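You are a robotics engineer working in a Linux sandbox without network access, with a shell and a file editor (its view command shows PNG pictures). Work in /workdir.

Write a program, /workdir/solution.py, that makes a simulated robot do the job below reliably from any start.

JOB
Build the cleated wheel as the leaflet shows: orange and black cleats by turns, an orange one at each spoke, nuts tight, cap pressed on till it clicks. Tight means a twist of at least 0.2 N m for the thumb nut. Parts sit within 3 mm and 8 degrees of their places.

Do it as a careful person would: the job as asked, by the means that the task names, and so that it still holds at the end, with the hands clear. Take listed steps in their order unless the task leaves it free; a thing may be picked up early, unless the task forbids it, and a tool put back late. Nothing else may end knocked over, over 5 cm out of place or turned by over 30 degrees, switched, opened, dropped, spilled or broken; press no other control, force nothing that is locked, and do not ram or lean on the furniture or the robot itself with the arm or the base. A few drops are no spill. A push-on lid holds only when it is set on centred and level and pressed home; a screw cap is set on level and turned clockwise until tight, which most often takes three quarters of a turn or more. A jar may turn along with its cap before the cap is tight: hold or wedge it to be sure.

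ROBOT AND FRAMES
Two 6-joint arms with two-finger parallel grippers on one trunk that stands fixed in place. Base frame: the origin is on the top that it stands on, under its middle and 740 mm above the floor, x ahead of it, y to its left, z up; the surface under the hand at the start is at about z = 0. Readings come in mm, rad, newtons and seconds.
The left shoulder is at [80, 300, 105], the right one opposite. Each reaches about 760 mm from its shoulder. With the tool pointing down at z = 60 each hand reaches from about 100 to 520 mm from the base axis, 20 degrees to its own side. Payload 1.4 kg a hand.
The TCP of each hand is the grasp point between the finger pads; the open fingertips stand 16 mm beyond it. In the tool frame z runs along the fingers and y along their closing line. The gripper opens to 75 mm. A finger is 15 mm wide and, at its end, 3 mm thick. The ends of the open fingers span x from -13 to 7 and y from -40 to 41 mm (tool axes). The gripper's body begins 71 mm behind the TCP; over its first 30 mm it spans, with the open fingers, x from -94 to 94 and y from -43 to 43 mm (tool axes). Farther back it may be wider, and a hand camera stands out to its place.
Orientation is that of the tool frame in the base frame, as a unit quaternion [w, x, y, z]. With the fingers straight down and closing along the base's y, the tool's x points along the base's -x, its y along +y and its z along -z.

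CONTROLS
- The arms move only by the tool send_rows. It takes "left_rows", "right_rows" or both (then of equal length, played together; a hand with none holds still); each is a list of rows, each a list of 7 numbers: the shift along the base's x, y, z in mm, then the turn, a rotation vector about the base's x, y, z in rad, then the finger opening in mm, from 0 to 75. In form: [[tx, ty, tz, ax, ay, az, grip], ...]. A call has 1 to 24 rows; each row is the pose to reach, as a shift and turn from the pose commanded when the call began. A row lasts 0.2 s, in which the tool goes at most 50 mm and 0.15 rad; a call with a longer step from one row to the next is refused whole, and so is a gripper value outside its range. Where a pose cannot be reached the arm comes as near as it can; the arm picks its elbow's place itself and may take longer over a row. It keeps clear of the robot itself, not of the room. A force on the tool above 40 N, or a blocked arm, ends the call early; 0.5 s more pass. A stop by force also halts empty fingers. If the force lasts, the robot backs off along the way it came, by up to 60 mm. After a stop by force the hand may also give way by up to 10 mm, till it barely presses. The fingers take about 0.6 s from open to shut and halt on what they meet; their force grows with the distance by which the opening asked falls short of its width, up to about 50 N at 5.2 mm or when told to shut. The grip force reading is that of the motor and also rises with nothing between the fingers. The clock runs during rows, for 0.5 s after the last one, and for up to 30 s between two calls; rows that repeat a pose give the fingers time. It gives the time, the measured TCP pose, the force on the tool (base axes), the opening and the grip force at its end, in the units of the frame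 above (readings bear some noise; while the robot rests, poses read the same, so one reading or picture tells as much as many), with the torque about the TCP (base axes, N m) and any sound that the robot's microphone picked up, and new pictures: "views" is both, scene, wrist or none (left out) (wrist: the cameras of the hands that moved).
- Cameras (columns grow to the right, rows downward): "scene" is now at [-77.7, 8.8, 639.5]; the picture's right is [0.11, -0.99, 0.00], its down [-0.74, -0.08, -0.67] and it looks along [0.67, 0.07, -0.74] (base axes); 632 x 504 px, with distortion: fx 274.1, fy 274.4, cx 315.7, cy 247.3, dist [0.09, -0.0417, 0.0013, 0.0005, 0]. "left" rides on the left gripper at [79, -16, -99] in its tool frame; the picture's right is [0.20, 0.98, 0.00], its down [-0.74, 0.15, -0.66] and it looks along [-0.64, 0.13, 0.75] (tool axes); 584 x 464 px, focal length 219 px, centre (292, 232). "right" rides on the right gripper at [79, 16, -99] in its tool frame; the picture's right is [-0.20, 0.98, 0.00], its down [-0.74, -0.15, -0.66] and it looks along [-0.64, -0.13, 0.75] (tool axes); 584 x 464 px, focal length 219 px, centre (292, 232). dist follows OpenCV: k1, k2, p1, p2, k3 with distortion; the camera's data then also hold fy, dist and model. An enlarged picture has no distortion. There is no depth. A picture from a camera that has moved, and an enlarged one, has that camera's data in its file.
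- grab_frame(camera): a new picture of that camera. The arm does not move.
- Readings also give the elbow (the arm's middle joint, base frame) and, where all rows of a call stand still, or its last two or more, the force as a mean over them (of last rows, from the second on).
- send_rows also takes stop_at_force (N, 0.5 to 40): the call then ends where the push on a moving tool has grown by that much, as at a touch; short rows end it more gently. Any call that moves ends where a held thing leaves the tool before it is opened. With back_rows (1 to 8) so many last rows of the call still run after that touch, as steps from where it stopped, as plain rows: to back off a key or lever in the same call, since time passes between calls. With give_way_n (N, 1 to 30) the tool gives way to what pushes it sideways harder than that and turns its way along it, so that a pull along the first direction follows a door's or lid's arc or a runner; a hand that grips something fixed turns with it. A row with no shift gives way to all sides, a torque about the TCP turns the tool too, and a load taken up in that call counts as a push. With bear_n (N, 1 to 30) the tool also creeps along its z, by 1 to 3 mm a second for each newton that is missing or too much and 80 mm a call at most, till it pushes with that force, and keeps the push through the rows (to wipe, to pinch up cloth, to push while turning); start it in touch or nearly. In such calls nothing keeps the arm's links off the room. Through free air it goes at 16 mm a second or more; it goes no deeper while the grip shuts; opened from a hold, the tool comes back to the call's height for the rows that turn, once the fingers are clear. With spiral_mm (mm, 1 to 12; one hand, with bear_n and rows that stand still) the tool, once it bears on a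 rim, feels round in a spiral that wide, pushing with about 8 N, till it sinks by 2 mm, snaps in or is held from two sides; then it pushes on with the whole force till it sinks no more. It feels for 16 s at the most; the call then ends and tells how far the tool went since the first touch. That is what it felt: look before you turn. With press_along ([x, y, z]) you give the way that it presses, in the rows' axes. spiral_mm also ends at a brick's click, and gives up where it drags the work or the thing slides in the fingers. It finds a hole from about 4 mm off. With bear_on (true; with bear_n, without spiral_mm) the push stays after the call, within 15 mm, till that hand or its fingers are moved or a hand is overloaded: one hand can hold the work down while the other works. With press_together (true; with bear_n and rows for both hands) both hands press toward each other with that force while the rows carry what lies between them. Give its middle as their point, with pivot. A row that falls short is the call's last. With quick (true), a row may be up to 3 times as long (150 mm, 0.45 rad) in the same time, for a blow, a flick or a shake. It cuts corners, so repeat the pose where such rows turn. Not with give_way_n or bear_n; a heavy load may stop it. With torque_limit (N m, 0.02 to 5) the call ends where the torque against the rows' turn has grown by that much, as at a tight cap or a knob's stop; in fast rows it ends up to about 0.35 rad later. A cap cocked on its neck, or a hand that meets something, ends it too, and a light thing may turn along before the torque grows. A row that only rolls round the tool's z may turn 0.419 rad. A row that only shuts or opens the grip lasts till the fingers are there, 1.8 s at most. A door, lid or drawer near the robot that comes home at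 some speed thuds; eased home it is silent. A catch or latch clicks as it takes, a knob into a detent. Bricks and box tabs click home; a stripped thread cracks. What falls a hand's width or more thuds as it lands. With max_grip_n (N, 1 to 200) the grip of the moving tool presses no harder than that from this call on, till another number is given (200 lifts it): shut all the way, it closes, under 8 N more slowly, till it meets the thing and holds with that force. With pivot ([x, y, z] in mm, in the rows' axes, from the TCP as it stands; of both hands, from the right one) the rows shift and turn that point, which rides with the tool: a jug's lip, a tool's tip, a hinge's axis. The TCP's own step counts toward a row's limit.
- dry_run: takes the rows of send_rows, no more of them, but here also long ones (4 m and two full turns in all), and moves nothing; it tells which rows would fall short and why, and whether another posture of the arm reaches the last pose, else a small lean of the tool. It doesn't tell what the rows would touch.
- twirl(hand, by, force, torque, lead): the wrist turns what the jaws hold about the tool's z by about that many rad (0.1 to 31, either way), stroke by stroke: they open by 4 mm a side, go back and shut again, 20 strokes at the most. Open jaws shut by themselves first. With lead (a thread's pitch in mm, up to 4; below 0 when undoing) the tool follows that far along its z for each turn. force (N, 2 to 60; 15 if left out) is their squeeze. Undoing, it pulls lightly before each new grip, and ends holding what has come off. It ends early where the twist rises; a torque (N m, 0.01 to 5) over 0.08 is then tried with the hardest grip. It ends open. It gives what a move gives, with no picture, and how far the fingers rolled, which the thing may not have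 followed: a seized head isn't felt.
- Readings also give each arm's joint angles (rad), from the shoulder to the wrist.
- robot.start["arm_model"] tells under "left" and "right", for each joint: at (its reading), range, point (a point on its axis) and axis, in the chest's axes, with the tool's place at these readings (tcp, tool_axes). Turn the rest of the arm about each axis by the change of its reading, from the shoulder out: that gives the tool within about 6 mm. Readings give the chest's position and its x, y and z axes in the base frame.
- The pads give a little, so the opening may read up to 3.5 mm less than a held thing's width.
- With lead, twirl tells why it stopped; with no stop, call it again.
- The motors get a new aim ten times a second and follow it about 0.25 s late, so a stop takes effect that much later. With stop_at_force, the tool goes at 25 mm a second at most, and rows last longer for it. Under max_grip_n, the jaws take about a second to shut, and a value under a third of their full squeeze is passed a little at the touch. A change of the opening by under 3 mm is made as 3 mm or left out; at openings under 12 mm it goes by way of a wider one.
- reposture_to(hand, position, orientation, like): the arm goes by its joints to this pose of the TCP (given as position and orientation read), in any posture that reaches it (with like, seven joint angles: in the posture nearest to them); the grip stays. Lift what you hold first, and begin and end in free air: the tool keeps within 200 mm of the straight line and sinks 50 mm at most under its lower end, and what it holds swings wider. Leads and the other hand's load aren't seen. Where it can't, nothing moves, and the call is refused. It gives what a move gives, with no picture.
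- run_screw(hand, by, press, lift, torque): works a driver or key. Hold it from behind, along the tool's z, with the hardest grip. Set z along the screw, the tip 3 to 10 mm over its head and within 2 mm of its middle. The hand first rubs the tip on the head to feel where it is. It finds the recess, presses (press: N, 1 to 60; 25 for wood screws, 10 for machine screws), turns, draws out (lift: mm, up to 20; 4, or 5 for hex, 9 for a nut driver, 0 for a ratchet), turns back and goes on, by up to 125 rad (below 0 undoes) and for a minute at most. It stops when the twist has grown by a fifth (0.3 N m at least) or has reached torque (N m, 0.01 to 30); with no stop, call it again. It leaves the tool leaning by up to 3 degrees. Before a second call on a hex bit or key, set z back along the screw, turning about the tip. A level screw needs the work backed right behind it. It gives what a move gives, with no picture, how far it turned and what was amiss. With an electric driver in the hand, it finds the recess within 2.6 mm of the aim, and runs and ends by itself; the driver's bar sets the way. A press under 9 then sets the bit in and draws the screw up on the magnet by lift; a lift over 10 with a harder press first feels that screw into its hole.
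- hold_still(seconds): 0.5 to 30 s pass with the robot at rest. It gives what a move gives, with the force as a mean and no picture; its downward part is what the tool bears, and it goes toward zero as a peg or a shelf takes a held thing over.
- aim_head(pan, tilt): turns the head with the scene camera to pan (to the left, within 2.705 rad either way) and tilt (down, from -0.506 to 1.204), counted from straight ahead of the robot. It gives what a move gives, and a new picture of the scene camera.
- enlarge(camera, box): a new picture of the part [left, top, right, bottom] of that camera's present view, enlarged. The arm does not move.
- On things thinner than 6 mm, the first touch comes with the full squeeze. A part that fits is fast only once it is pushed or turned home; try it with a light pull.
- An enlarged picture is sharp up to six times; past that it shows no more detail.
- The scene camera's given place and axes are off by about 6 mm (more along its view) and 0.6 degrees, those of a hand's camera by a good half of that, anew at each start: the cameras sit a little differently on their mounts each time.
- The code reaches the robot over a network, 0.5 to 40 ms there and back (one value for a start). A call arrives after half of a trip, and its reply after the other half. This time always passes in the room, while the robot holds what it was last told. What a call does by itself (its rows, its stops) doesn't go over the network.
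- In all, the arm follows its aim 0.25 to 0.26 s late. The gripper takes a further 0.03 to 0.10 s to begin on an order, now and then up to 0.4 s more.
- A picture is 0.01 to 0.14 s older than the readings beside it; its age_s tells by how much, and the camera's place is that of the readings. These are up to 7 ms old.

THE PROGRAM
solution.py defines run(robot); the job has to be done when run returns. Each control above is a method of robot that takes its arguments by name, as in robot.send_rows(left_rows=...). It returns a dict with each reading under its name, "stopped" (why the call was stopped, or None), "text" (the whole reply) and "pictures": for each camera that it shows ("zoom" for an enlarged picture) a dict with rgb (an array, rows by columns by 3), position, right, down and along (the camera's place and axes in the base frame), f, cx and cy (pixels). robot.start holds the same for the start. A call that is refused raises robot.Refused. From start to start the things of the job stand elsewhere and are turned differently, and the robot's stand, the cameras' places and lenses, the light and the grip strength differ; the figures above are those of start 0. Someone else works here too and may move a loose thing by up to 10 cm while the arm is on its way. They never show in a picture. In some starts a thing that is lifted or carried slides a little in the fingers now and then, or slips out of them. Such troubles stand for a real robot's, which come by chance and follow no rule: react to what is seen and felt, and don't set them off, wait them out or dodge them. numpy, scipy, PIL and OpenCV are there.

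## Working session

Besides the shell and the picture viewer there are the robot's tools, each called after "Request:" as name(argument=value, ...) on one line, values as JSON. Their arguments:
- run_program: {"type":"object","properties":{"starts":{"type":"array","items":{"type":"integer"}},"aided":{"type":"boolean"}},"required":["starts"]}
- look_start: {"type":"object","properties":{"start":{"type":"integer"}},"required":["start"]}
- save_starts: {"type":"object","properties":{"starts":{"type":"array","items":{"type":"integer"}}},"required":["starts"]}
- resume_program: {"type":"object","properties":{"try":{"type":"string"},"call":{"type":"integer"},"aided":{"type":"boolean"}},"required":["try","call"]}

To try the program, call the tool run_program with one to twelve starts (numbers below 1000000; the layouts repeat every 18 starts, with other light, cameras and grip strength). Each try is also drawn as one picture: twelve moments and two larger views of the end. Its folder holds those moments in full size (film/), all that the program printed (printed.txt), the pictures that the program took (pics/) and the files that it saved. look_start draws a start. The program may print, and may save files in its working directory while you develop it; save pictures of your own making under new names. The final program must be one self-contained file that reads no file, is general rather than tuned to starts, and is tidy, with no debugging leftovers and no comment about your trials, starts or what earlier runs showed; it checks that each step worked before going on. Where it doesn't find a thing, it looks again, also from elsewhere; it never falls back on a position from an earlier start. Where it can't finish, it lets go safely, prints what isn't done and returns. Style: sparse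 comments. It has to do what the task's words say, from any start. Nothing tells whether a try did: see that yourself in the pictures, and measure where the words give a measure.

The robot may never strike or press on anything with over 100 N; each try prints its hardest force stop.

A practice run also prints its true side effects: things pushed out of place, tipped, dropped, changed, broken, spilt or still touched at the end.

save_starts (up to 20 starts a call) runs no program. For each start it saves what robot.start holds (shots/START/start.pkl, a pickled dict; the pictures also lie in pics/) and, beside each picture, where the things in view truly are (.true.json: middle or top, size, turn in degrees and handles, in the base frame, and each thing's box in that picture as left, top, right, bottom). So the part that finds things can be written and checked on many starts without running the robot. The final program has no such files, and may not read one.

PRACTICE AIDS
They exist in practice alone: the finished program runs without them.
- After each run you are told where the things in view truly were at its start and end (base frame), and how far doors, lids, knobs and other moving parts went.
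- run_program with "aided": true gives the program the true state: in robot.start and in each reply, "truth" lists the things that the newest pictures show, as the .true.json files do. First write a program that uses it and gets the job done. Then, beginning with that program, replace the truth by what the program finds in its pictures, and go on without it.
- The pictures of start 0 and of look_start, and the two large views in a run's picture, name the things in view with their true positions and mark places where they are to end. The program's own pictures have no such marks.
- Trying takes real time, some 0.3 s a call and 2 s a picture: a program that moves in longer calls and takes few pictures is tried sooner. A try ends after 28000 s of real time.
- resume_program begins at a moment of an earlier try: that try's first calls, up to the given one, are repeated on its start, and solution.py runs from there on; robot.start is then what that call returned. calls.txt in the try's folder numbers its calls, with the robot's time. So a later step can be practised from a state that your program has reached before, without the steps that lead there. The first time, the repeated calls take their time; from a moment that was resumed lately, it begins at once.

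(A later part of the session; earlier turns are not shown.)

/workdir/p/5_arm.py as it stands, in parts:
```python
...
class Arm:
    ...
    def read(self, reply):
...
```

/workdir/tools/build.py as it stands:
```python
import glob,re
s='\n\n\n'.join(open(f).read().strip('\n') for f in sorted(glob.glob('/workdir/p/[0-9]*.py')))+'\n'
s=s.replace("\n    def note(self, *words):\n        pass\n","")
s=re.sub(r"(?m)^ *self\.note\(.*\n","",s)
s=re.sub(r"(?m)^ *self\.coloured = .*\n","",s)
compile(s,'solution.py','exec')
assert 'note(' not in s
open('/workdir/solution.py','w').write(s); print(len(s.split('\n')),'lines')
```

```bash
cd /workdir; cp solution.py tmp/twistexp.py; cp safe_072.py solution.py; grep TROUBLE runs/088_*/log.txt | cut -c1-130
```

```text
[1524] TROUBLE the right arm stopped: stopped in row 2 (right hand): the force on the tool passed its limit at 40 N (the readings 
```

```bash
cd /workdir; python3 tools/build.py; python3 - <<'E'
import ast,re,collections
s=open('/workdir/solution.py').read(); t=ast.parse(s)
words=collections.Counter(re.findall(r'[A-Za-z_]\w*',s))
defs=[n.name for n in ast.walk(t) if isinstance(n,(ast.FunctionDef,ast.ClassDef))]
defs+=[x.id for n in t.body if isinstance(n,ast.Assign) for tg in n.targets for x in ast.walk(tg) if isinstance(x,ast.Name)]
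defs+=[(a.asname or a.name) for n in t.body if isinstance(n,(ast.Import,ast.ImportFrom)) for a in n.names]
print('unused',[d for d in defs if words[d]<2])
st={n.attr for n in ast.walk(t) if isinstance(n,ast.Attribute) and isinstance(n.ctx,ast.Store)}; ld={n.attr for n in ast.walk(t) if isinstance(n,ast.Attribute) and isinstance(n.ctx,ast.Load)}
print('attrs',st-ld)
for f in ast.walk(t):
    if isinstance(f,ast.FunctionDef):
        a={n.id for n in ast.walk(f) if isinstance(n,ast.Name) and isinstance(n.ctx,ast.Store)}|{x.arg for x in f.args.args}; b={n.id for n in ast.walk(f) if isinstance(n,ast.Name) and isinstance(n.ctx,ast.Load)}
        if a-b-{'_','self'}: print(f.name,a-b-{'_','self'})
print(max(map(len,s.split('\n'))))
E
grep -n "open(\|truth\|print(\|workdir\|pickle\|import " solution.py; grep -n "#" solution.py | cut -c1-170; sed -n 1,25p solution.py
```

```text
2173 lines
unused []
attrs set()
135
6:import contextlib
7:import functools
8:import itertools
10:import cv2
11:import numpy as np
12:from numpy.linalg import inv, norm, solve
13:from scipy import ndimage
14:from scipy.optimize import linear_sum_assignment
15:from scipy.spatial.transform import Rotation
2166:        print('The wheel is built.')
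2169:        print(f'Gave up: {trouble}. Not done:', ', '.join(left_over))
34:# ---------------------------------------------------------------- geometry
148:# ---------------------------------------------------------------- the parts
457:    s.lies(turn(Y, 1.72))  # let go like this, one that was upside down topples onto its side
510:# ---------------------------------------------------------------- pictures
694:# ---------------------------------------------------------------- what is believed
814:# ---------------------------------------------------------------- the arms
821:BEND = np.array([0, 7, 5, 7, 3, 0]) / 1000  # by which a level link hangs lower than its joint reads
1063:# ---------------------------------------------------------------- finding and measuring
1276:# ---------------------------------------------------------------- parts that lie anyhow
1389:# ---------------------------------------------------------------- getting about
1392:GUARD = 20.0  # the robot keeps its arms about this far apart
1626:# ---------------------------------------------------------------- the job
1635:FLEX = 0.45  # mm by which the readings overstate the travel, per newton
1636:TIGHT = 0.24  # N m, with the wrist's own friction
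1972:                # It stands on the rim, which tells its height and so its depth in the picture.
2041:            arm.mishaps.append(arm.joints())  # so that a further press comes from another side
"""Builds the cleated wheel: drum, orange cleats, black cleats, clamp plate, thumb nuts, bearing, cap.

Lengths are in mm, angles in rad, poses are 4 x 4 matrices. One Kalman filter holds the errors of the arms and
cameras and the poses of the parts; it is fed by fitting the parts' edges to the pictures.
"""
import contextlib
import functools
import itertools

import cv2
import numpy as np
from numpy.linalg import inv, norm, solve
from scipy import ndimage
from scipy.optimize import linear_sum_assignment
from scipy.spatial.transform import Rotation

cv2.setNumThreads(1)
X, Y, Z = np.eye(3)
RANDOM = np.random.default_rng(0)


class Trouble(Exception):
    """A step did not go as planned."""
```

```bash
cd /workdir; cp solution.py safe_089.py; rm -rf p_089; cp -r p p_089; md5sum solution.py
```

```text
43ca19bc77bdf72ca734de756bdad252  solution.py
```

Request:
run_program(starts=[312,313,314,315,316,317,318,319,320,321,322,329])

```text
start 312: the program ran to its end; ended at 1247 s after 1282 calls; force stops 0; side effects: none; picture: runs/089_start312/film.png
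truly, at the start (base frame, mm): wheel drum middle [285.0, 212.0, 23.0], turned -89.0 degrees; tall cleat middle [228.0, -182.0, 27.0], turned -97.0 degrees; low cleat middle [217.0, -281.0, 27.0], turned -97.0 degrees; tall cleat middle [222.0, -231.0, 27.0], turned -97.0 degrees; low cleat middle [211.0, -331.0, 27.0], turned -97.0 degrees; tall cleat middle [278.0, -188.0, 27.0], turned -97.0 degrees; low cleat middle [266.0, -287.0, 27.0], turned -97.0 degrees; tall cleat middle [272.0, -237.0, 27.0], turned -97.0 degrees; low cleat middle [260.0, -337.0, 27.0], turned -97.0 degrees; tall cleat middle [328.0, -193.0, 27.0], turned -97.0 degrees; low cleat middle [316.0, -293.0, 27.0], turned -97.0 degrees; tall cleat middle [322.0, -243.0, 27.0], turned -97.0 degrees; low cleat middle [310.0, -342.0, 27.0], turned -97.0 degrees; clamp plate middle [225.0, 431.0, 8.0], turned -141.0 degrees; flanged bearing middle [416.0, 301.0, 11.0], turned -115.0 degrees; thumb nut middle [336.0, -429.0, 13.0], turned -93.0 degrees
truly, at the end (base frame, mm): wheel drum middle [275.0, -75.0, 58.0], turned -90.0 degrees; tall cleat middle [353.0, -76.0, 58.0], turned 0.0 degrees; low cleat middle [209.0, -113.0, 58.0], turned -150.0 degrees; tall cleat middle [314.0, -143.0, 58.0], turned -60.0 degrees; low cleat middle [210.0, -37.0, 58.0], turned 149.0 degrees; tall cleat middle [235.0, -143.0, 58.0], turned -120.0 degrees; low cleat middle [340.0, -113.0, 58.0], turned -30.0 degrees; tall cleat middle [196.0, -75.0, 58.0], turned 180.0 degrees; low cleat middle [340.0, -38.0, 58.0], turned 31.0 degrees; tall cleat middle [314.0, -8.0, 58.0], turned 61.0 degrees; low cleat middle [274.0, -150.0, 58.0], turned -90.0 degrees; tall cleat middle [236.0, -7.0, 58.0], turned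 118.0 degrees; low cleat middle [275.0, 0.0, 58.0], turned 90.0 degrees; clamp plate middle [275.0, -74.0, 89.0], turned 30.0 degrees; flanged bearing middle [275.0, -75.0, 96.0], turned 156.0 degrees; thumb nut middle [227.0, -75.0, 98.0], turned -127.0 degrees
The wheel is built.

start 313: the program ran to its end; ended at 1163 s after 1208 calls; force stops 0; side effects: none; picture: runs/089_start313/film.png
truly, at the start (base frame, mm): wheel drum middle [236.0, 235.0, 23.0], turned -90.0 degrees; tall cleat middle [157.0, -214.0, 27.0], turned -75.0 degrees; low cleat middle [184.0, -310.0, 27.0], turned -75.0 degrees; tall cleat middle [171.0, -262.0, 27.0], turned -75.0 degrees; low cleat middle [197.0, -358.0, 27.0], turned -75.0 degrees; tall cleat middle [206.0, -200.0, 27.0], turned -75.0 degrees; low cleat middle [232.0, -297.0, 27.0], turned -75.0 degrees; tall cleat middle [219.0, -249.0, 27.0], turned -75.0 degrees; low cleat middle [245.0, -345.0, 27.0], turned -75.0 degrees; tall cleat middle [254.0, -187.0, 27.0], turned -75.0 degrees; low cleat middle [280.0, -284.0, 27.0], turned -75.0 degrees; tall cleat middle [267.0, -235.0, 27.0], turned -75.0 degrees; low cleat middle [294.0, -332.0, 27.0], turned -75.0 degrees; clamp plate middle [319.0, 447.0, 8.0], turned -125.0 degrees; flanged bearing middle [470.0, 357.0, 11.0], turned -97.0 degrees; thumb nut middle [402.0, -359.0, 13.0], turned -128.0 degrees
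truly, at the end (base frame, mm): wheel drum middle [275.0, -75.0, 58.0], turned -90.0 degrees; tall cleat middle [197.0, -76.0, 58.0], turned -180.0 degrees; low cleat middle [276.0, -151.0, 58.0], turned -90.0 degrees; tall cleat middle [314.0, -7.0, 58.0], turned 60.0 degrees; low cleat middle [274.0, 0.0, 58.0], turned 90.0 degrees; tall cleat middle [236.0, -8.0, 58.0], turned 120.0 degrees; tall cleat middle [237.0, -143.0, 58.0], turned -118.0 degrees; low cleat middle [340.0, -38.0, 58.0], turned 30.0 degrees; tall cleat middle [314.0, -143.0, 58.0], turned -61.0 degrees; low cleat middle [210.0, -113.0, 58.0], turned -149.0 degrees; tall cleat middle [354.0, -75.0, 58.0], turned 0.0 degrees; low cleat middle [210.0, -38.0, 58.0], turned 148.0 degrees; clamp plate middle [275.0, -75.0, 89.0], turned 150.0 degrees; flanged bearing middle [275.0, -75.0, 96.0], turned -162.0 degrees; thumb nut middle [227.0, -75.0, 98.0], turned -100.0 degrees; thumb nut middle [299.0, -117.0, 98.0], turned -121.0 degrees
The wheel is built.

start 314: the program ran to its end; ended at 1247 s after 1244 calls; force stops 0; side effects: none; picture: runs/089_start314/film.png
truly, at the start (base frame, mm): wheel drum middle [223.0, 218.0, 23.0], turned -88.0 degrees; tall cleat middle [205.0, -206.0, 27.0], turned -89.0 degrees; low cleat middle [206.0, -306.0, 27.0], turned -89.0 degrees; tall cleat middle [205.0, -256.0, 27.0], turned -89.0 degrees; low cleat middle [206.0, -356.0, 27.0], turned -89.0 degrees; tall cleat middle [255.0, -206.0, 27.0], turned -89.0 degrees; low cleat middle [256.0, -306.0, 27.0], turned -89.0 degrees; tall cleat middle [255.0, -256.0, 27.0], turned -89.0 degrees; low cleat middle [256.0, -356.0, 27.0], turned -89.0 degrees; tall cleat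 middle [305.0, -205.0, 27.0], turned -89.0 degrees; low cleat middle [306.0, -305.0, 27.0], turned -89.0 degrees; tall cleat middle [305.0, -255.0, 27.0], turned -89.0 degrees; low cleat middle [306.0, -355.0, 27.0], turned -89.0 degrees; clamp plate middle [389.0, 438.0, 8.0], turned -83.0 degrees; flanged bearing middle [448.0, 328.0, 11.0], turned -118.0 degrees; thumb nut middle [385.0, -366.0, 13.0], turned -56.0 degrees
truly, at the end (base frame, mm): wheel drum middle [275.0, -75.0, 58.0], turned 150.0 degrees; tall cleat middle [236.0, -144.0, 58.0], turned -120.0 degrees; low cleat middle [209.0, -38.0, 58.0], turned 150.0 degrees; tall cleat middle [197.0, -76.0, 58.0], turned -177.0 degrees; low cleat middle [339.0, -38.0, 58.0], turned 27.0 degrees; tall cleat middle [353.0, -75.0, 58.0], turned 0.0 degrees; low cleat middle [209.0, -113.0, 58.0], turned -149.0 degrees; tall cleat middle [314.0, -8.0, 58.0], turned 57.0 degrees; low cleat middle [274.0, 0.0, 58.0], turned 87.0 degrees; tall cleat middle [235.0, -8.0, 58.0], turned 120.0 degrees; low cleat middle [275.0, -151.0, 58.0], turned -90.0 degrees; tall cleat middle [314.0, -143.0, 58.0], turned -60.0 degrees; low cleat middle [340.0, -113.0, 58.0], turned -33.0 degrees; clamp plate middle [275.0, -75.0, 89.0], turned 150.0 degrees; flanged bearing middle [275.0, -75.0, 98.0], turned 136.0 degrees; thumb nut middle [299.0, -117.0, 98.0], turned -13.0 degrees
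The wheel is built.

start 315: the program ran to its end; ended at 1305 s after 1285 calls; force stops 0; side effects: none; picture: runs/089_start315/film.png
truly, at the start (base frame, mm): wheel drum middle [182.0, -127.0, 23.0], turned -108.0 degrees; tall cleat middle [147.0, -453.0, 27.0], turned -81.0 degrees; low cleat middle [162.0, -552.0, 27.0], turned -81.0 degrees; tall cleat middle [154.0, -503.0, 27.0], turned -81.0 degrees; low cleat middle [170.0, -601.0, 27.0], turned -81.0 degrees; tall cleat middle [196.0, -446.0, 27.0], turned -81.0 degrees; low cleat middle [211.0, -544.0, 27.0], turned -81.0 degrees; tall cleat middle [204.0, -495.0, 27.0], turned -81.0 degrees; low cleat middle [219.0, -594.0, 27.0], turned -81.0 degrees; tall cleat middle [245.0, -438.0, 27.0], turned -81.0 degrees; low cleat middle [261.0, -537.0, 27.0], turned -81.0 degrees; tall cleat middle [253.0, -487.0, 27.0], turned -81.0 degrees; low cleat middle [268.0, -586.0, 27.0], turned -81.0 degrees; clamp plate middle [217.0, 96.0, 8.0], turned -145.0 degrees; flanged bearing middle [426.0, 27.0, 11.0], turned -102.0 degrees; thumb nut middle [90.0, -549.0, 13.0], turned -91.0 degrees
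truly, at the end (base frame, mm): wheel drum middle [225.0, -325.0, 58.0], turned 150.0 degrees; tall cleat middle [185.0, -257.0, 58.0], turned 120.0 degrees; low cleat middle [225.0, -400.0, 58.0], turned -90.0 degrees; tall cleat middle [303.0, -325.0, 58.0], turned 0.0 degrees; low cleat middle [290.0, -363.0, 58.0], turned -31.0 degrees; tall cleat middle [186.0, -393.0, 58.0], turned -120.0 degrees; low cleat middle [225.0, -250.0, 58.0], turned 90.0 degrees; tall cleat middle [264.0, -393.0, 58.0], turned -60.0 degrees; low cleat middle [290.0, -287.0, 58.0], turned 29.0 degrees; tall cleat middle [146.0, -325.0, 58.0], turned 178.0 degrees; low cleat middle [160.0, -363.0, 58.0], turned -150.0 degrees; tall cleat middle [264.0, -257.0, 58.0], turned 60.0 degrees; low cleat middle [159.0, -287.0, 58.0], turned 150.0 degrees; clamp plate middle [225.0, -324.0, 89.0], turned 150.0 degrees; flanged bearing middle [225.0, -325.0, 96.0], turned 174.0 degrees; thumb nut middle [177.0, -325.0, 98.0], turned -70.0 degrees
The wheel is built.

start 316: the program ran to its end; ended at 1207 s after 1176 calls; force stops 0; side effects: none; picture: runs/089_start316/film.png
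truly, at the start (base frame, mm): wheel drum middle [224.0, 233.0, 23.0], turned -63.0 degrees; tall cleat middle [208.0, -198.0, 27.0], turned -93.0 degrees; low cleat middle [204.0, -297.0, 27.0], turned -93.0 degrees; tall cleat middle [206.0, -248.0, 27.0], turned -93.0 degrees; low cleat middle [201.0, -347.0, 27.0], turned -93.0 degrees; tall cleat middle [258.0, -200.0, 27.0], turned -93.0 degrees; low cleat middle [254.0, -300.0, 27.0], turned -93.0 degrees; tall cleat middle [256.0, -250.0, 27.0], turned -93.0 degrees; low cleat middle [251.0, -350.0, 27.0], turned -93.0 degrees; tall cleat middle [308.0, -202.0, 27.0], turned -93.0 degrees; low cleat middle [303.0, -302.0, 27.0], turned -93.0 degrees; tall cleat middle [306.0, -252.0, 27.0], turned -93.0 degrees; low cleat middle [301.0, -352.0, 27.0], turned -93.0 degrees; clamp plate middle [404.0, 432.0, 8.0], turned -94.0 degrees; flanged bearing middle [483.0, 243.0, 11.0], turned -86.0 degrees; thumb nut middle [301.0, -458.0, 13.0], turned -109.0 degrees
truly, at the end (base frame, mm): wheel drum middle [275.0, -75.0, 58.0], turned 150.0 degrees; tall cleat middle [236.0, -143.0, 58.0], turned -121.0 degrees; low cleat middle [275.0, -150.0, 58.0], turned -90.0 degrees; tall cleat middle [197.0, -74.0, 58.0], turned 179.0 degrees; low cleat middle [210.0, -37.0, 58.0], turned 150.0 degrees; tall cleat middle [353.0, -75.0, 58.0], turned 0.0 degrees; low cleat middle [210.0, -112.0, 58.0], turned -150.0 degrees; tall cleat middle [314.0, -7.0, 58.0], turned 60.0 degrees; low cleat middle [275.0, 0.0, 58.0], turned 90.0 degrees; tall cleat middle [314.0, -143.0, 58.0], turned -60.0 degrees; low cleat middle [340.0, -113.0, 58.0], turned -30.0 degrees; tall cleat middle [236.0, -7.0, 58.0], turned 119.0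 degrees; low cleat middle [340.0, -37.0, 58.0], turned 30.0 degrees; clamp plate middle [275.0, -75.0, 89.0], turned 150.0 degrees; flanged bearing middle [275.0, -75.0, 96.0], turned -137.0 degrees; thumb nut middle [299.0, -33.0, 98.0], turned -162.0 degrees
The wheel is built.

start 317: the program ran to its end; ended at 1129 s after 1108 calls; force stops 0; side effects: none; picture: runs/089_start317/film.png
truly, at the start (base frame, mm): wheel drum middle [159.0, -49.0, 23.0], turned -41.0 degrees; tall cleat middle [399.0, -300.0, 27.0], turned -38.0 degrees; low cleat middle [478.0, -362.0, 27.0], turned -38.0 degrees; tall cleat middle [438.0, -331.0, 27.0], turned -38.0 degrees; low cleat middle [517.0, -393.0, 27.0], turned -38.0 degrees; tall cleat middle [430.0, -261.0, 27.0], turned -38.0 degrees; low cleat middle [509.0, -323.0, 27.0], turned -38.0 degrees; tall cleat middle [469.0, -292.0, 27.0], turned -38.0 degrees; low cleat middle [548.0, -354.0, 27.0], turned -38.0 degrees; tall cleat middle [461.0, -221.0, 27.0], turned -38.0 degrees; low cleat middle [540.0, -283.0, 27.0], turned -38.0 degrees; tall cleat middle [500.0, -252.0, 27.0], turned -38.0 degrees; low cleat middle [579.0, -314.0, 27.0], turned -38.0 degrees; clamp plate middle [-102.0, 150.0, 8.0], turned -91.0 degrees; flanged bearing middle [70.0, 55.0, 11.0], turned -39.0 degrees; thumb nut middle [460.0, -444.0, 13.0], turned -58.0 degrees
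truly, at the end (base frame, mm): wheel drum middle [318.0, -212.0, 58.0], turned -165.0 degrees; tall cleat middle [262.0, -267.0, 58.0], turned -134.0 degrees; low cleat middle [298.0, -285.0, 58.0], turned -105.0 degrees; tall cleat middle [242.0, -192.0, 58.0], turned 165.0 degrees; low cleat middle [265.0, -159.0, 58.0], turned 135.0 degrees; tall cleat middle [298.0, -136.0, 58.0], turned 105.0 degrees; low cleat middle [337.0, -140.0, 58.0], turned 73.0 degrees; tall cleat middle [338.0, -288.0, 58.0], turned -75.0 degrees; low cleat middle [245.0, -231.0, 58.0], turned -168.0 degrees; tall cleat middle [394.0, -232.0, 58.0], turned -14.0 degrees; low cleat middle [371.0, -265.0, 58.0], turned -45.0 degrees; tall cleat middle [373.0, -157.0, 58.0], turned 43.0 degrees; low cleat middle [390.0, -192.0, 58.0], turned 16.0 degrees; clamp plate middle [318.0, -213.0, 89.0], turned -165.0 degrees; flanged bearing middle [318.0, -212.0, 96.0], turned 164.0 degrees; thumb nut middle [284.0, -246.0, 98.0], turned 74.0 degrees
The wheel is built.

start 318: the program ran to its end; ended at 17556 s after 10746 calls; force stops 0; side effects: sand low on the floor; picture: runs/089_start318/film.png
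truly, at the start (base frame, mm): wheel drum middle [229.0, 211.0, 23.0], turned -86.0 degrees; tall cleat middle [156.0, -224.0, 27.0], turned -66.0 degrees; low cleat middle [196.0, -316.0, 27.0], turned -66.0 degrees; tall cleat middle [176.0, -270.0, 27.0], turned -66.0 degrees; low cleat middle [216.0, -361.0, 27.0], turned -66.0 degrees; tall cleat middle [202.0, -204.0, 27.0], turned -66.0 degrees; low cleat middle [242.0, -295.0, 27.0], turned -66.0 degrees; tall cleat middle [222.0, -250.0, 27.0], turned -66.0 degrees; low cleat middle [262.0, -341.0, 27.0], turned -66.0 degrees; tall cleat middle [247.0, -184.0, 27.0], turned -66.0 degrees; low cleat middle [288.0, -275.0, 27.0], turned -66.0 degrees; tall cleat middle [267.0, -230.0, 27.0], turned -66.0 degrees; low cleat middle [308.0, -321.0, 27.0], turned -66.0 degrees; clamp plate middle [195.0, 391.0, 8.0], turned -89.0 degrees; flanged bearing middle [513.0, 319.0, 11.0], turned -73.0 degrees; thumb nut middle [436.0, -327.0, 13.0], turned -74.0 degrees
truly, at the end (base frame, mm): wheel drum middle [275.0, -75.0, 58.0], turned 150.0 degrees; tall cleat middle [314.0, -143.0, 58.0], turned -61.0 degrees; tall cleat middle [314.0, -8.0, 58.0], turned 60.0 degrees; low cleat middle [340.0, -113.0, 58.0], turned -30.0 degrees; tall cleat middle [196.0, -75.0, 58.0], turned -180.0 degrees; low cleat middle [274.0, -151.0, 58.0], turned -90.0 degrees; tall cleat middle [235.0, -143.0, 58.0], turned -120.0 degrees; low cleat middle [275.0, 0.0, 58.0], turned 91.0 degrees; tall cleat middle [236.0, -7.0, 58.0], turned 120.0 degrees; low cleat middle [209.0, -113.0, 58.0], turned -150.0 degrees; tall cleat middle [353.0, -76.0, 58.0], turned 0.0 degrees; low cleat middle [210.0, -38.0, 58.0], turned 149.0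 degrees; clamp plate middle [195.0, 391.0, 8.0], turned -89.0 degrees; flanged bearing middle [513.0, 319.0, 11.0], turned -73.0 degrees; thumb nut middle [193.0, -441.0, 13.0], turned -117.0 degrees; thumb nut middle [436.0, -327.0, 13.0], turned -74.0 degrees
Gave up: cannot find the black cleat. Not done: black cleat, clamp plate, thumb nut, thumb nut, thumb nut, bearing, cap

start 319: the program ran to its end; ended at 1398 s after 1356 calls; force stops 0; side effects: none; picture: runs/089_start319/film.png
truly, at the start (base frame, mm): wheel drum middle [170.0, -80.0, 23.0], turned -58.0 degrees; tall cleat middle [169.0, -440.0, 27.0], turned -94.0 degrees; low cleat middle [162.0, -539.0, 27.0], turned -94.0 degrees; tall cleat middle [166.0, -489.0, 27.0], turned -94.0 degrees; low cleat middle [158.0, -589.0, 27.0], turned -94.0 degrees; tall cleat middle [219.0, -443.0, 27.0], turned -94.0 degrees; low cleat middle [212.0, -543.0, 27.0], turned -94.0 degrees; tall cleat middle [215.0, -493.0, 27.0], turned -94.0 degrees; low cleat middle [208.0, -593.0, 27.0], turned -94.0 degrees; tall cleat middle [269.0, -447.0, 27.0], turned -94.0 degrees; low cleat middle [262.0, -547.0, 27.0], turned -94.0 degrees; tall cleat middle [265.0, -497.0, 27.0], turned -94.0 degrees; low cleat middle [258.0, -597.0, 27.0], turned -94.0 degrees; clamp plate middle [192.0, 146.0, 8.0], turned -96.0 degrees; flanged bearing middle [472.0, 44.0, 11.0], turned -63.0 degrees; thumb nut middle [216.0, -661.0, 13.0], turned -76.0 degrees
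truly, at the end (base frame, mm): wheel drum middle [225.0, -325.0, 58.0], turned -90.0 degrees; tall cleat middle [186.0, -257.0, 58.0], turned 118.0 degrees; low cleat middle [290.0, -288.0, 58.0], turned 30.0 degrees; tall cleat middle [185.0, -393.0, 58.0], turned -120.0 degrees; low cleat middle [224.0, -400.0, 58.0], turned -90.0 degrees; tall cleat middle [146.0, -324.0, 58.0], turned 176.0 degrees; low cleat middle [160.0, -362.0, 58.0], turned -147.0 degrees; tall cleat middle [264.0, -257.0, 58.0], turned 60.0 degrees; low cleat middle [225.0, -249.0, 58.0], turned 90.0 degrees; tall cleat middle [264.0, -393.0, 58.0], turned -61.0 degrees; low cleat middle [289.0, -363.0, 58.0], turned -30.0 degrees; tall cleat middle [303.0, -325.0, 58.0], turned 0.0 degrees; low cleat middle [160.0, -286.0, 58.0], turned 150.0 degrees; clamp plate middle [225.0, -325.0, 89.0], turned 150.0 degrees; flanged bearing middle [225.0, -325.0, 96.0], turned -148.0 degrees; thumb nut middle [249.0, -283.0, 98.0], turned -79.0 degrees
The wheel is built.

start 320: the program ran to its end; ended at 1230 s after 1221 calls; force stops 0; side effects: none; picture: runs/089_start320/film.png
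truly, at the start (base frame, mm): wheel drum middle [290.0, 248.0, 23.0], turned -96.0 degrees; tall cleat middle [277.0, -177.0, 27.0], turned -85.0 degrees; low cleat middle [285.0, -277.0, 27.0], turned -85.0 degrees; tall cleat middle [281.0, -227.0, 27.0], turned -85.0 degrees; low cleat middle [289.0, -327.0, 27.0], turned -85.0 degrees; tall cleat middle [327.0, -173.0, 27.0], turned -85.0 degrees; low cleat middle [335.0, -273.0, 27.0], turned -85.0 degrees; tall cleat middle [331.0, -223.0, 27.0], turned -85.0 degrees; low cleat middle [339.0, -323.0, 27.0], turned -85.0 degrees; tall cleat middle [377.0, -169.0, 27.0], turned -85.0 degrees; low cleat middle [385.0, -269.0, 27.0], turned -85.0 degrees; tall cleat middle [381.0, -219.0, 27.0], turned -85.0 degrees; low cleat middle [389.0, -319.0, 27.0], turned -85.0 degrees; clamp plate middle [215.0, 434.0, 8.0], turned -102.0 degrees; flanged bearing middle [400.0, 321.0, 11.0], turned -67.0 degrees; thumb nut middle [193.0, -338.0, 13.0], turned -56.0 degrees
truly, at the end (base frame, mm): wheel drum middle [275.0, -75.0, 58.0], turned -90.0 degrees; tall cleat middle [196.0, -75.0, 58.0], turned 180.0 degrees; low cleat middle [209.0, -112.0, 58.0], turned -149.0 degrees; tall cleat middle [236.0, -143.0, 58.0], turned -118.0 degrees; low cleat middle [340.0, -38.0, 58.0], turned 30.0 degrees; tall cleat middle [314.0, -143.0, 58.0], turned -60.0 degrees; low cleat middle [274.0, -150.0, 58.0], turned -89.0 degrees; tall cleat middle [236.0, -7.0, 58.0], turned 119.0 degrees; low cleat middle [275.0, 0.0, 58.0], turned 90.0 degrees; tall cleat middle [314.0, -8.0, 58.0], turned 63.0 degrees; low cleat middle [210.0, -37.0, 58.0], turned 150.0 degrees; tall cleat middle [353.0, -75.0, 58.0], turned 2.0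 degrees; low cleat middle [340.0, -113.0, 58.0], turned -31.0 degrees; clamp plate middle [276.0, -75.0, 89.0], turned 150.0 degrees; flanged bearing middle [275.0, -75.0, 96.0], turned -113.0 degrees; thumb nut middle [299.0, -117.0, 98.0], turned -141.0 degrees
The wheel is built.

start 321: the program ran to its end; ended at 1316 s after 1323 calls; force stops 0; side effects: none; picture: runs/089_start321/film.png
truly, at the start (base frame, mm): wheel drum middle [243.0, 217.0, 23.0], turned -96.0 degrees; tall cleat middle [319.0, -204.0, 27.0], turned -94.0 degrees; low cleat middle [311.0, -304.0, 27.0], turned -94.0 degrees; tall cleat middle [315.0, -254.0, 27.0], turned -94.0 degrees; low cleat middle [307.0, -354.0, 27.0], turned -94.0 degrees; tall cleat middle [369.0, -208.0, 27.0], turned -94.0 degrees; low cleat middle [361.0, -308.0, 27.0], turned -94.0 degrees; tall cleat middle [365.0, -258.0, 27.0], turned -94.0 degrees; low cleat middle [357.0, -358.0, 27.0], turned -94.0 degrees; tall cleat middle [419.0, -212.0, 27.0], turned -94.0 degrees; low cleat middle [411.0, -312.0, 27.0], turned -94.0 degrees; tall cleat middle [415.0, -262.0, 27.0], turned -94.0 degrees; low cleat middle [407.0, -362.0, 27.0], turned -94.0 degrees; clamp plate middle [427.0, 444.0, 8.0], turned -110.0 degrees; flanged bearing middle [384.0, 306.0, 11.0], turned -91.0 degrees; thumb nut middle [333.0, -425.0, 13.0], turned -94.0 degrees
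truly, at the end (base frame, mm): wheel drum middle [274.0, -75.0, 58.0], turned -90.0 degrees; tall cleat middle [353.0, -75.0, 58.0], turned 0.0 degrees; low cleat middle [275.0, -150.0, 58.0], turned -89.0 degrees; tall cleat middle [235.0, -143.0, 58.0], turned -120.0 degrees; low cleat middle [275.0, 0.0, 58.0], turned 91.0 degrees; tall cleat middle [314.0, -143.0, 58.0], turned -60.0 degrees; low cleat middle [340.0, -112.0, 58.0], turned -28.0 degrees; tall cleat middle [314.0, -7.0, 58.0], turned 59.0 degrees; low cleat middle [340.0, -37.0, 58.0], turned 30.0 degrees; tall cleat middle [235.0, -7.0, 58.0], turned 120.0 degrees; low cleat middle [209.0, -113.0, 58.0], turned -149.0 degrees; tall cleat middle [196.0, -75.0, 58.0], turned -180.0 degrees; low cleat middle [209.0, -37.0, 58.0], turned 150.0 degrees; clamp plate middle [274.0, -75.0, 89.0], turned 150.0 degrees; flanged bearing middle [275.0, -75.0, 96.0], turned -151.0 degrees; thumb nut middle [227.0, -75.0, 98.0], turned -94.0 degrees
The wheel is built.

start 322: the program ran to its end; ended at 1601 s after 1508 calls; force stops 1, the hardest at 40 N; side effects: none; picture: runs/089_start322/film.png
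truly, at the start (base frame, mm): wheel drum middle [274.0, 223.0, 23.0], turned -103.0 degrees; tall cleat middle [236.0, -192.0, 27.0], turned -90.0 degrees; low cleat middle [236.0, -292.0, 27.0], turned -90.0 degrees; tall cleat middle [236.0, -242.0, 27.0], turned -90.0 degrees; low cleat middle [236.0, -342.0, 27.0], turned -90.0 degrees; tall cleat middle [286.0, -192.0, 27.0], turned -90.0 degrees; low cleat middle [286.0, -292.0, 27.0], turned -90.0 degrees; tall cleat middle [286.0, -242.0, 27.0], turned -90.0 degrees; low cleat middle [286.0, -342.0, 27.0], turned -90.0 degrees; tall cleat middle [336.0, -192.0, 27.0], turned -90.0 degrees; low cleat middle [336.0, -292.0, 27.0], turned -90.0 degrees; tall cleat middle [336.0, -242.0, 27.0], turned -90.0 degrees; low cleat middle [336.0, -342.0, 27.0], turned -90.0 degrees; clamp plate middle [254.0, 463.0, 8.0], turned -80.0 degrees; flanged bearing middle [309.0, 340.0, 11.0], turned -96.0 degrees; thumb nut middle [282.0, -443.0, 13.0], turned -106.0 degrees
truly, at the end (base frame, mm): wheel drum middle [274.0, -75.0, 58.0], turned -90.0 degrees; tall cleat middle [196.0, -74.0, 58.0], turned 176.0 degrees; low cleat middle [209.0, -113.0, 58.0], turned -148.0 degrees; tall cleat middle [236.0, -7.0, 58.0], turned 120.0 degrees; tall cleat middle [314.0, -8.0, 58.0], turned 57.0 degrees; low cleat middle [210.0, -37.0, 58.0], turned 149.0 degrees; tall cleat middle [235.0, -143.0, 58.0], turned -120.0 degrees; low cleat middle [340.0, -38.0, 58.0], turned 30.0 degrees; tall cleat middle [313.0, -143.0, 58.0], turned -60.0 degrees; low cleat middle [275.0, 0.0, 58.0], turned 88.0 degrees; tall cleat middle [353.0, -76.0, 58.0], turned 0.0 degrees; low cleat middle [274.0, -150.0, 58.0], turned -90.0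 degrees; clamp plate middle [276.0, -75.0, 89.0], turned 150.0 degrees; flanged bearing middle [275.0, -75.0, 96.0], turned -129.0 degrees; thumb nut middle [299.0, -33.0, 98.0], turned 104.0 degrees; thumb nut middle [299.0, -117.0, 98.0], turned 133.0 degrees
The wheel is built.

start 329: the program ran to its end; ended at 1105 s after 1157 calls; force stops 0; side effects: none; picture: runs/089_start329/film.png
truly, at the start (base frame, mm): wheel drum middle [120.0, -107.0, 23.0], turned -15.0 degrees; tall cleat middle [413.0, -284.0, 27.0], turned -62.0 degrees; low cleat middle [460.0, -372.0, 27.0], turned -62.0 degrees; tall cleat middle [436.0, -328.0, 27.0], turned -62.0 degrees; low cleat middle [484.0, -416.0, 27.0], turned -62.0 degrees; tall cleat middle [457.0, -260.0, 27.0], turned -62.0 degrees; low cleat middle [504.0, -348.0, 27.0], turned -62.0 degrees; tall cleat middle [480.0, -304.0, 27.0], turned -62.0 degrees; low cleat middle [528.0, -392.0, 27.0], turned -62.0 degrees; tall cleat middle [501.0, -237.0, 27.0], turned -62.0 degrees; low cleat middle [548.0, -325.0, 27.0], turned -62.0 degrees; tall cleat middle [524.0, -281.0, 27.0], turned -62.0 degrees; low cleat middle [572.0, -369.0, 27.0], turned -62.0 degrees; clamp plate middle [-72.0, 185.0, 8.0], turned -53.0 degrees; flanged bearing middle [45.0, 103.0, 11.0], turned -65.0 degrees; thumb nut middle [546.0, -497.0, 13.0], turned -46.0 degrees
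truly, at the end (base frame, mm): wheel drum middle [318.0, -212.0, 58.0], turned -45.0 degrees; tall cleat middle [338.0, -288.0, 58.0], turned -75.0 degrees; low cleat middle [265.0, -159.0, 58.0], turned 133.0 degrees; tall cleat middle [297.0, -137.0, 58.0], turned 108.0 degrees; low cleat middle [337.0, -140.0, 58.0], turned 75.0 degrees; tall cleat middle [373.0, -156.0, 58.0], turned 46.0 degrees; low cleat middle [390.0, -192.0, 58.0], turned 15.0 degrees; tall cleat middle [393.0, -232.0, 58.0], turned -17.0 degrees; low cleat middle [371.0, -265.0, 58.0], turned -49.0 degrees; tall cleat middle [242.0, -192.0, 58.0], turned 164.0 degrees; low cleat middle [245.0, -232.0, 58.0], turned -165.0 degrees; tall cleat middle [263.0, -267.0, 58.0], turned -135.0 degrees; low cleat middle [299.0, -285.0, 58.0], turned -105.0 degrees; clamp plate middle [318.0, -213.0, 89.0], turned 75.0 degrees; flanged bearing middle [318.0, -212.0, 98.0], turned -139.0 degrees; thumb nut middle [284.0, -246.0, 98.0], turned -36.0 degrees
The wheel is built.
```

```bash
cd /workdir && md5sum solution.py safe_089.py && wc -l solution.py p/*.py && ls runs | tail -15 && ls runs/089_start318 && wc -l runs/089_start318/calls.txt && cat runs/089_start318/printed.txt | head -30
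```

```text
43ca19bc77bdf72ca734de756bdad252  solution.py
43ca19bc77bdf72ca734de756bdad252  safe_089.py
  2172 solution.py
   145 p/1_geometry.py
   360 p/2_shapes.py
   182 p/3_vision.py
   118 p/4_belief.py
   247 p/5_arm.py
   212 p/6_scene.py
   111 p/6b_shots.py
   237 p/7_paths.py
   564 p/8_job.py
  4348 total
087_start310
087_start311
088_start305
089_start312
089_start313
089_start314
089_start315
089_start316
089_start317
089_start318
089_start319
089_start320
089_start321
089_start322
089_start329
calls.txt
film
film.png
pics
printed.txt
solution.py
10745 runs/089_start318/calls.txt
Gave up: cannot find the black cleat. Not done: black cleat, clamp plate, thumb nut, thumb nut, thumb nut, bearing, cap
```

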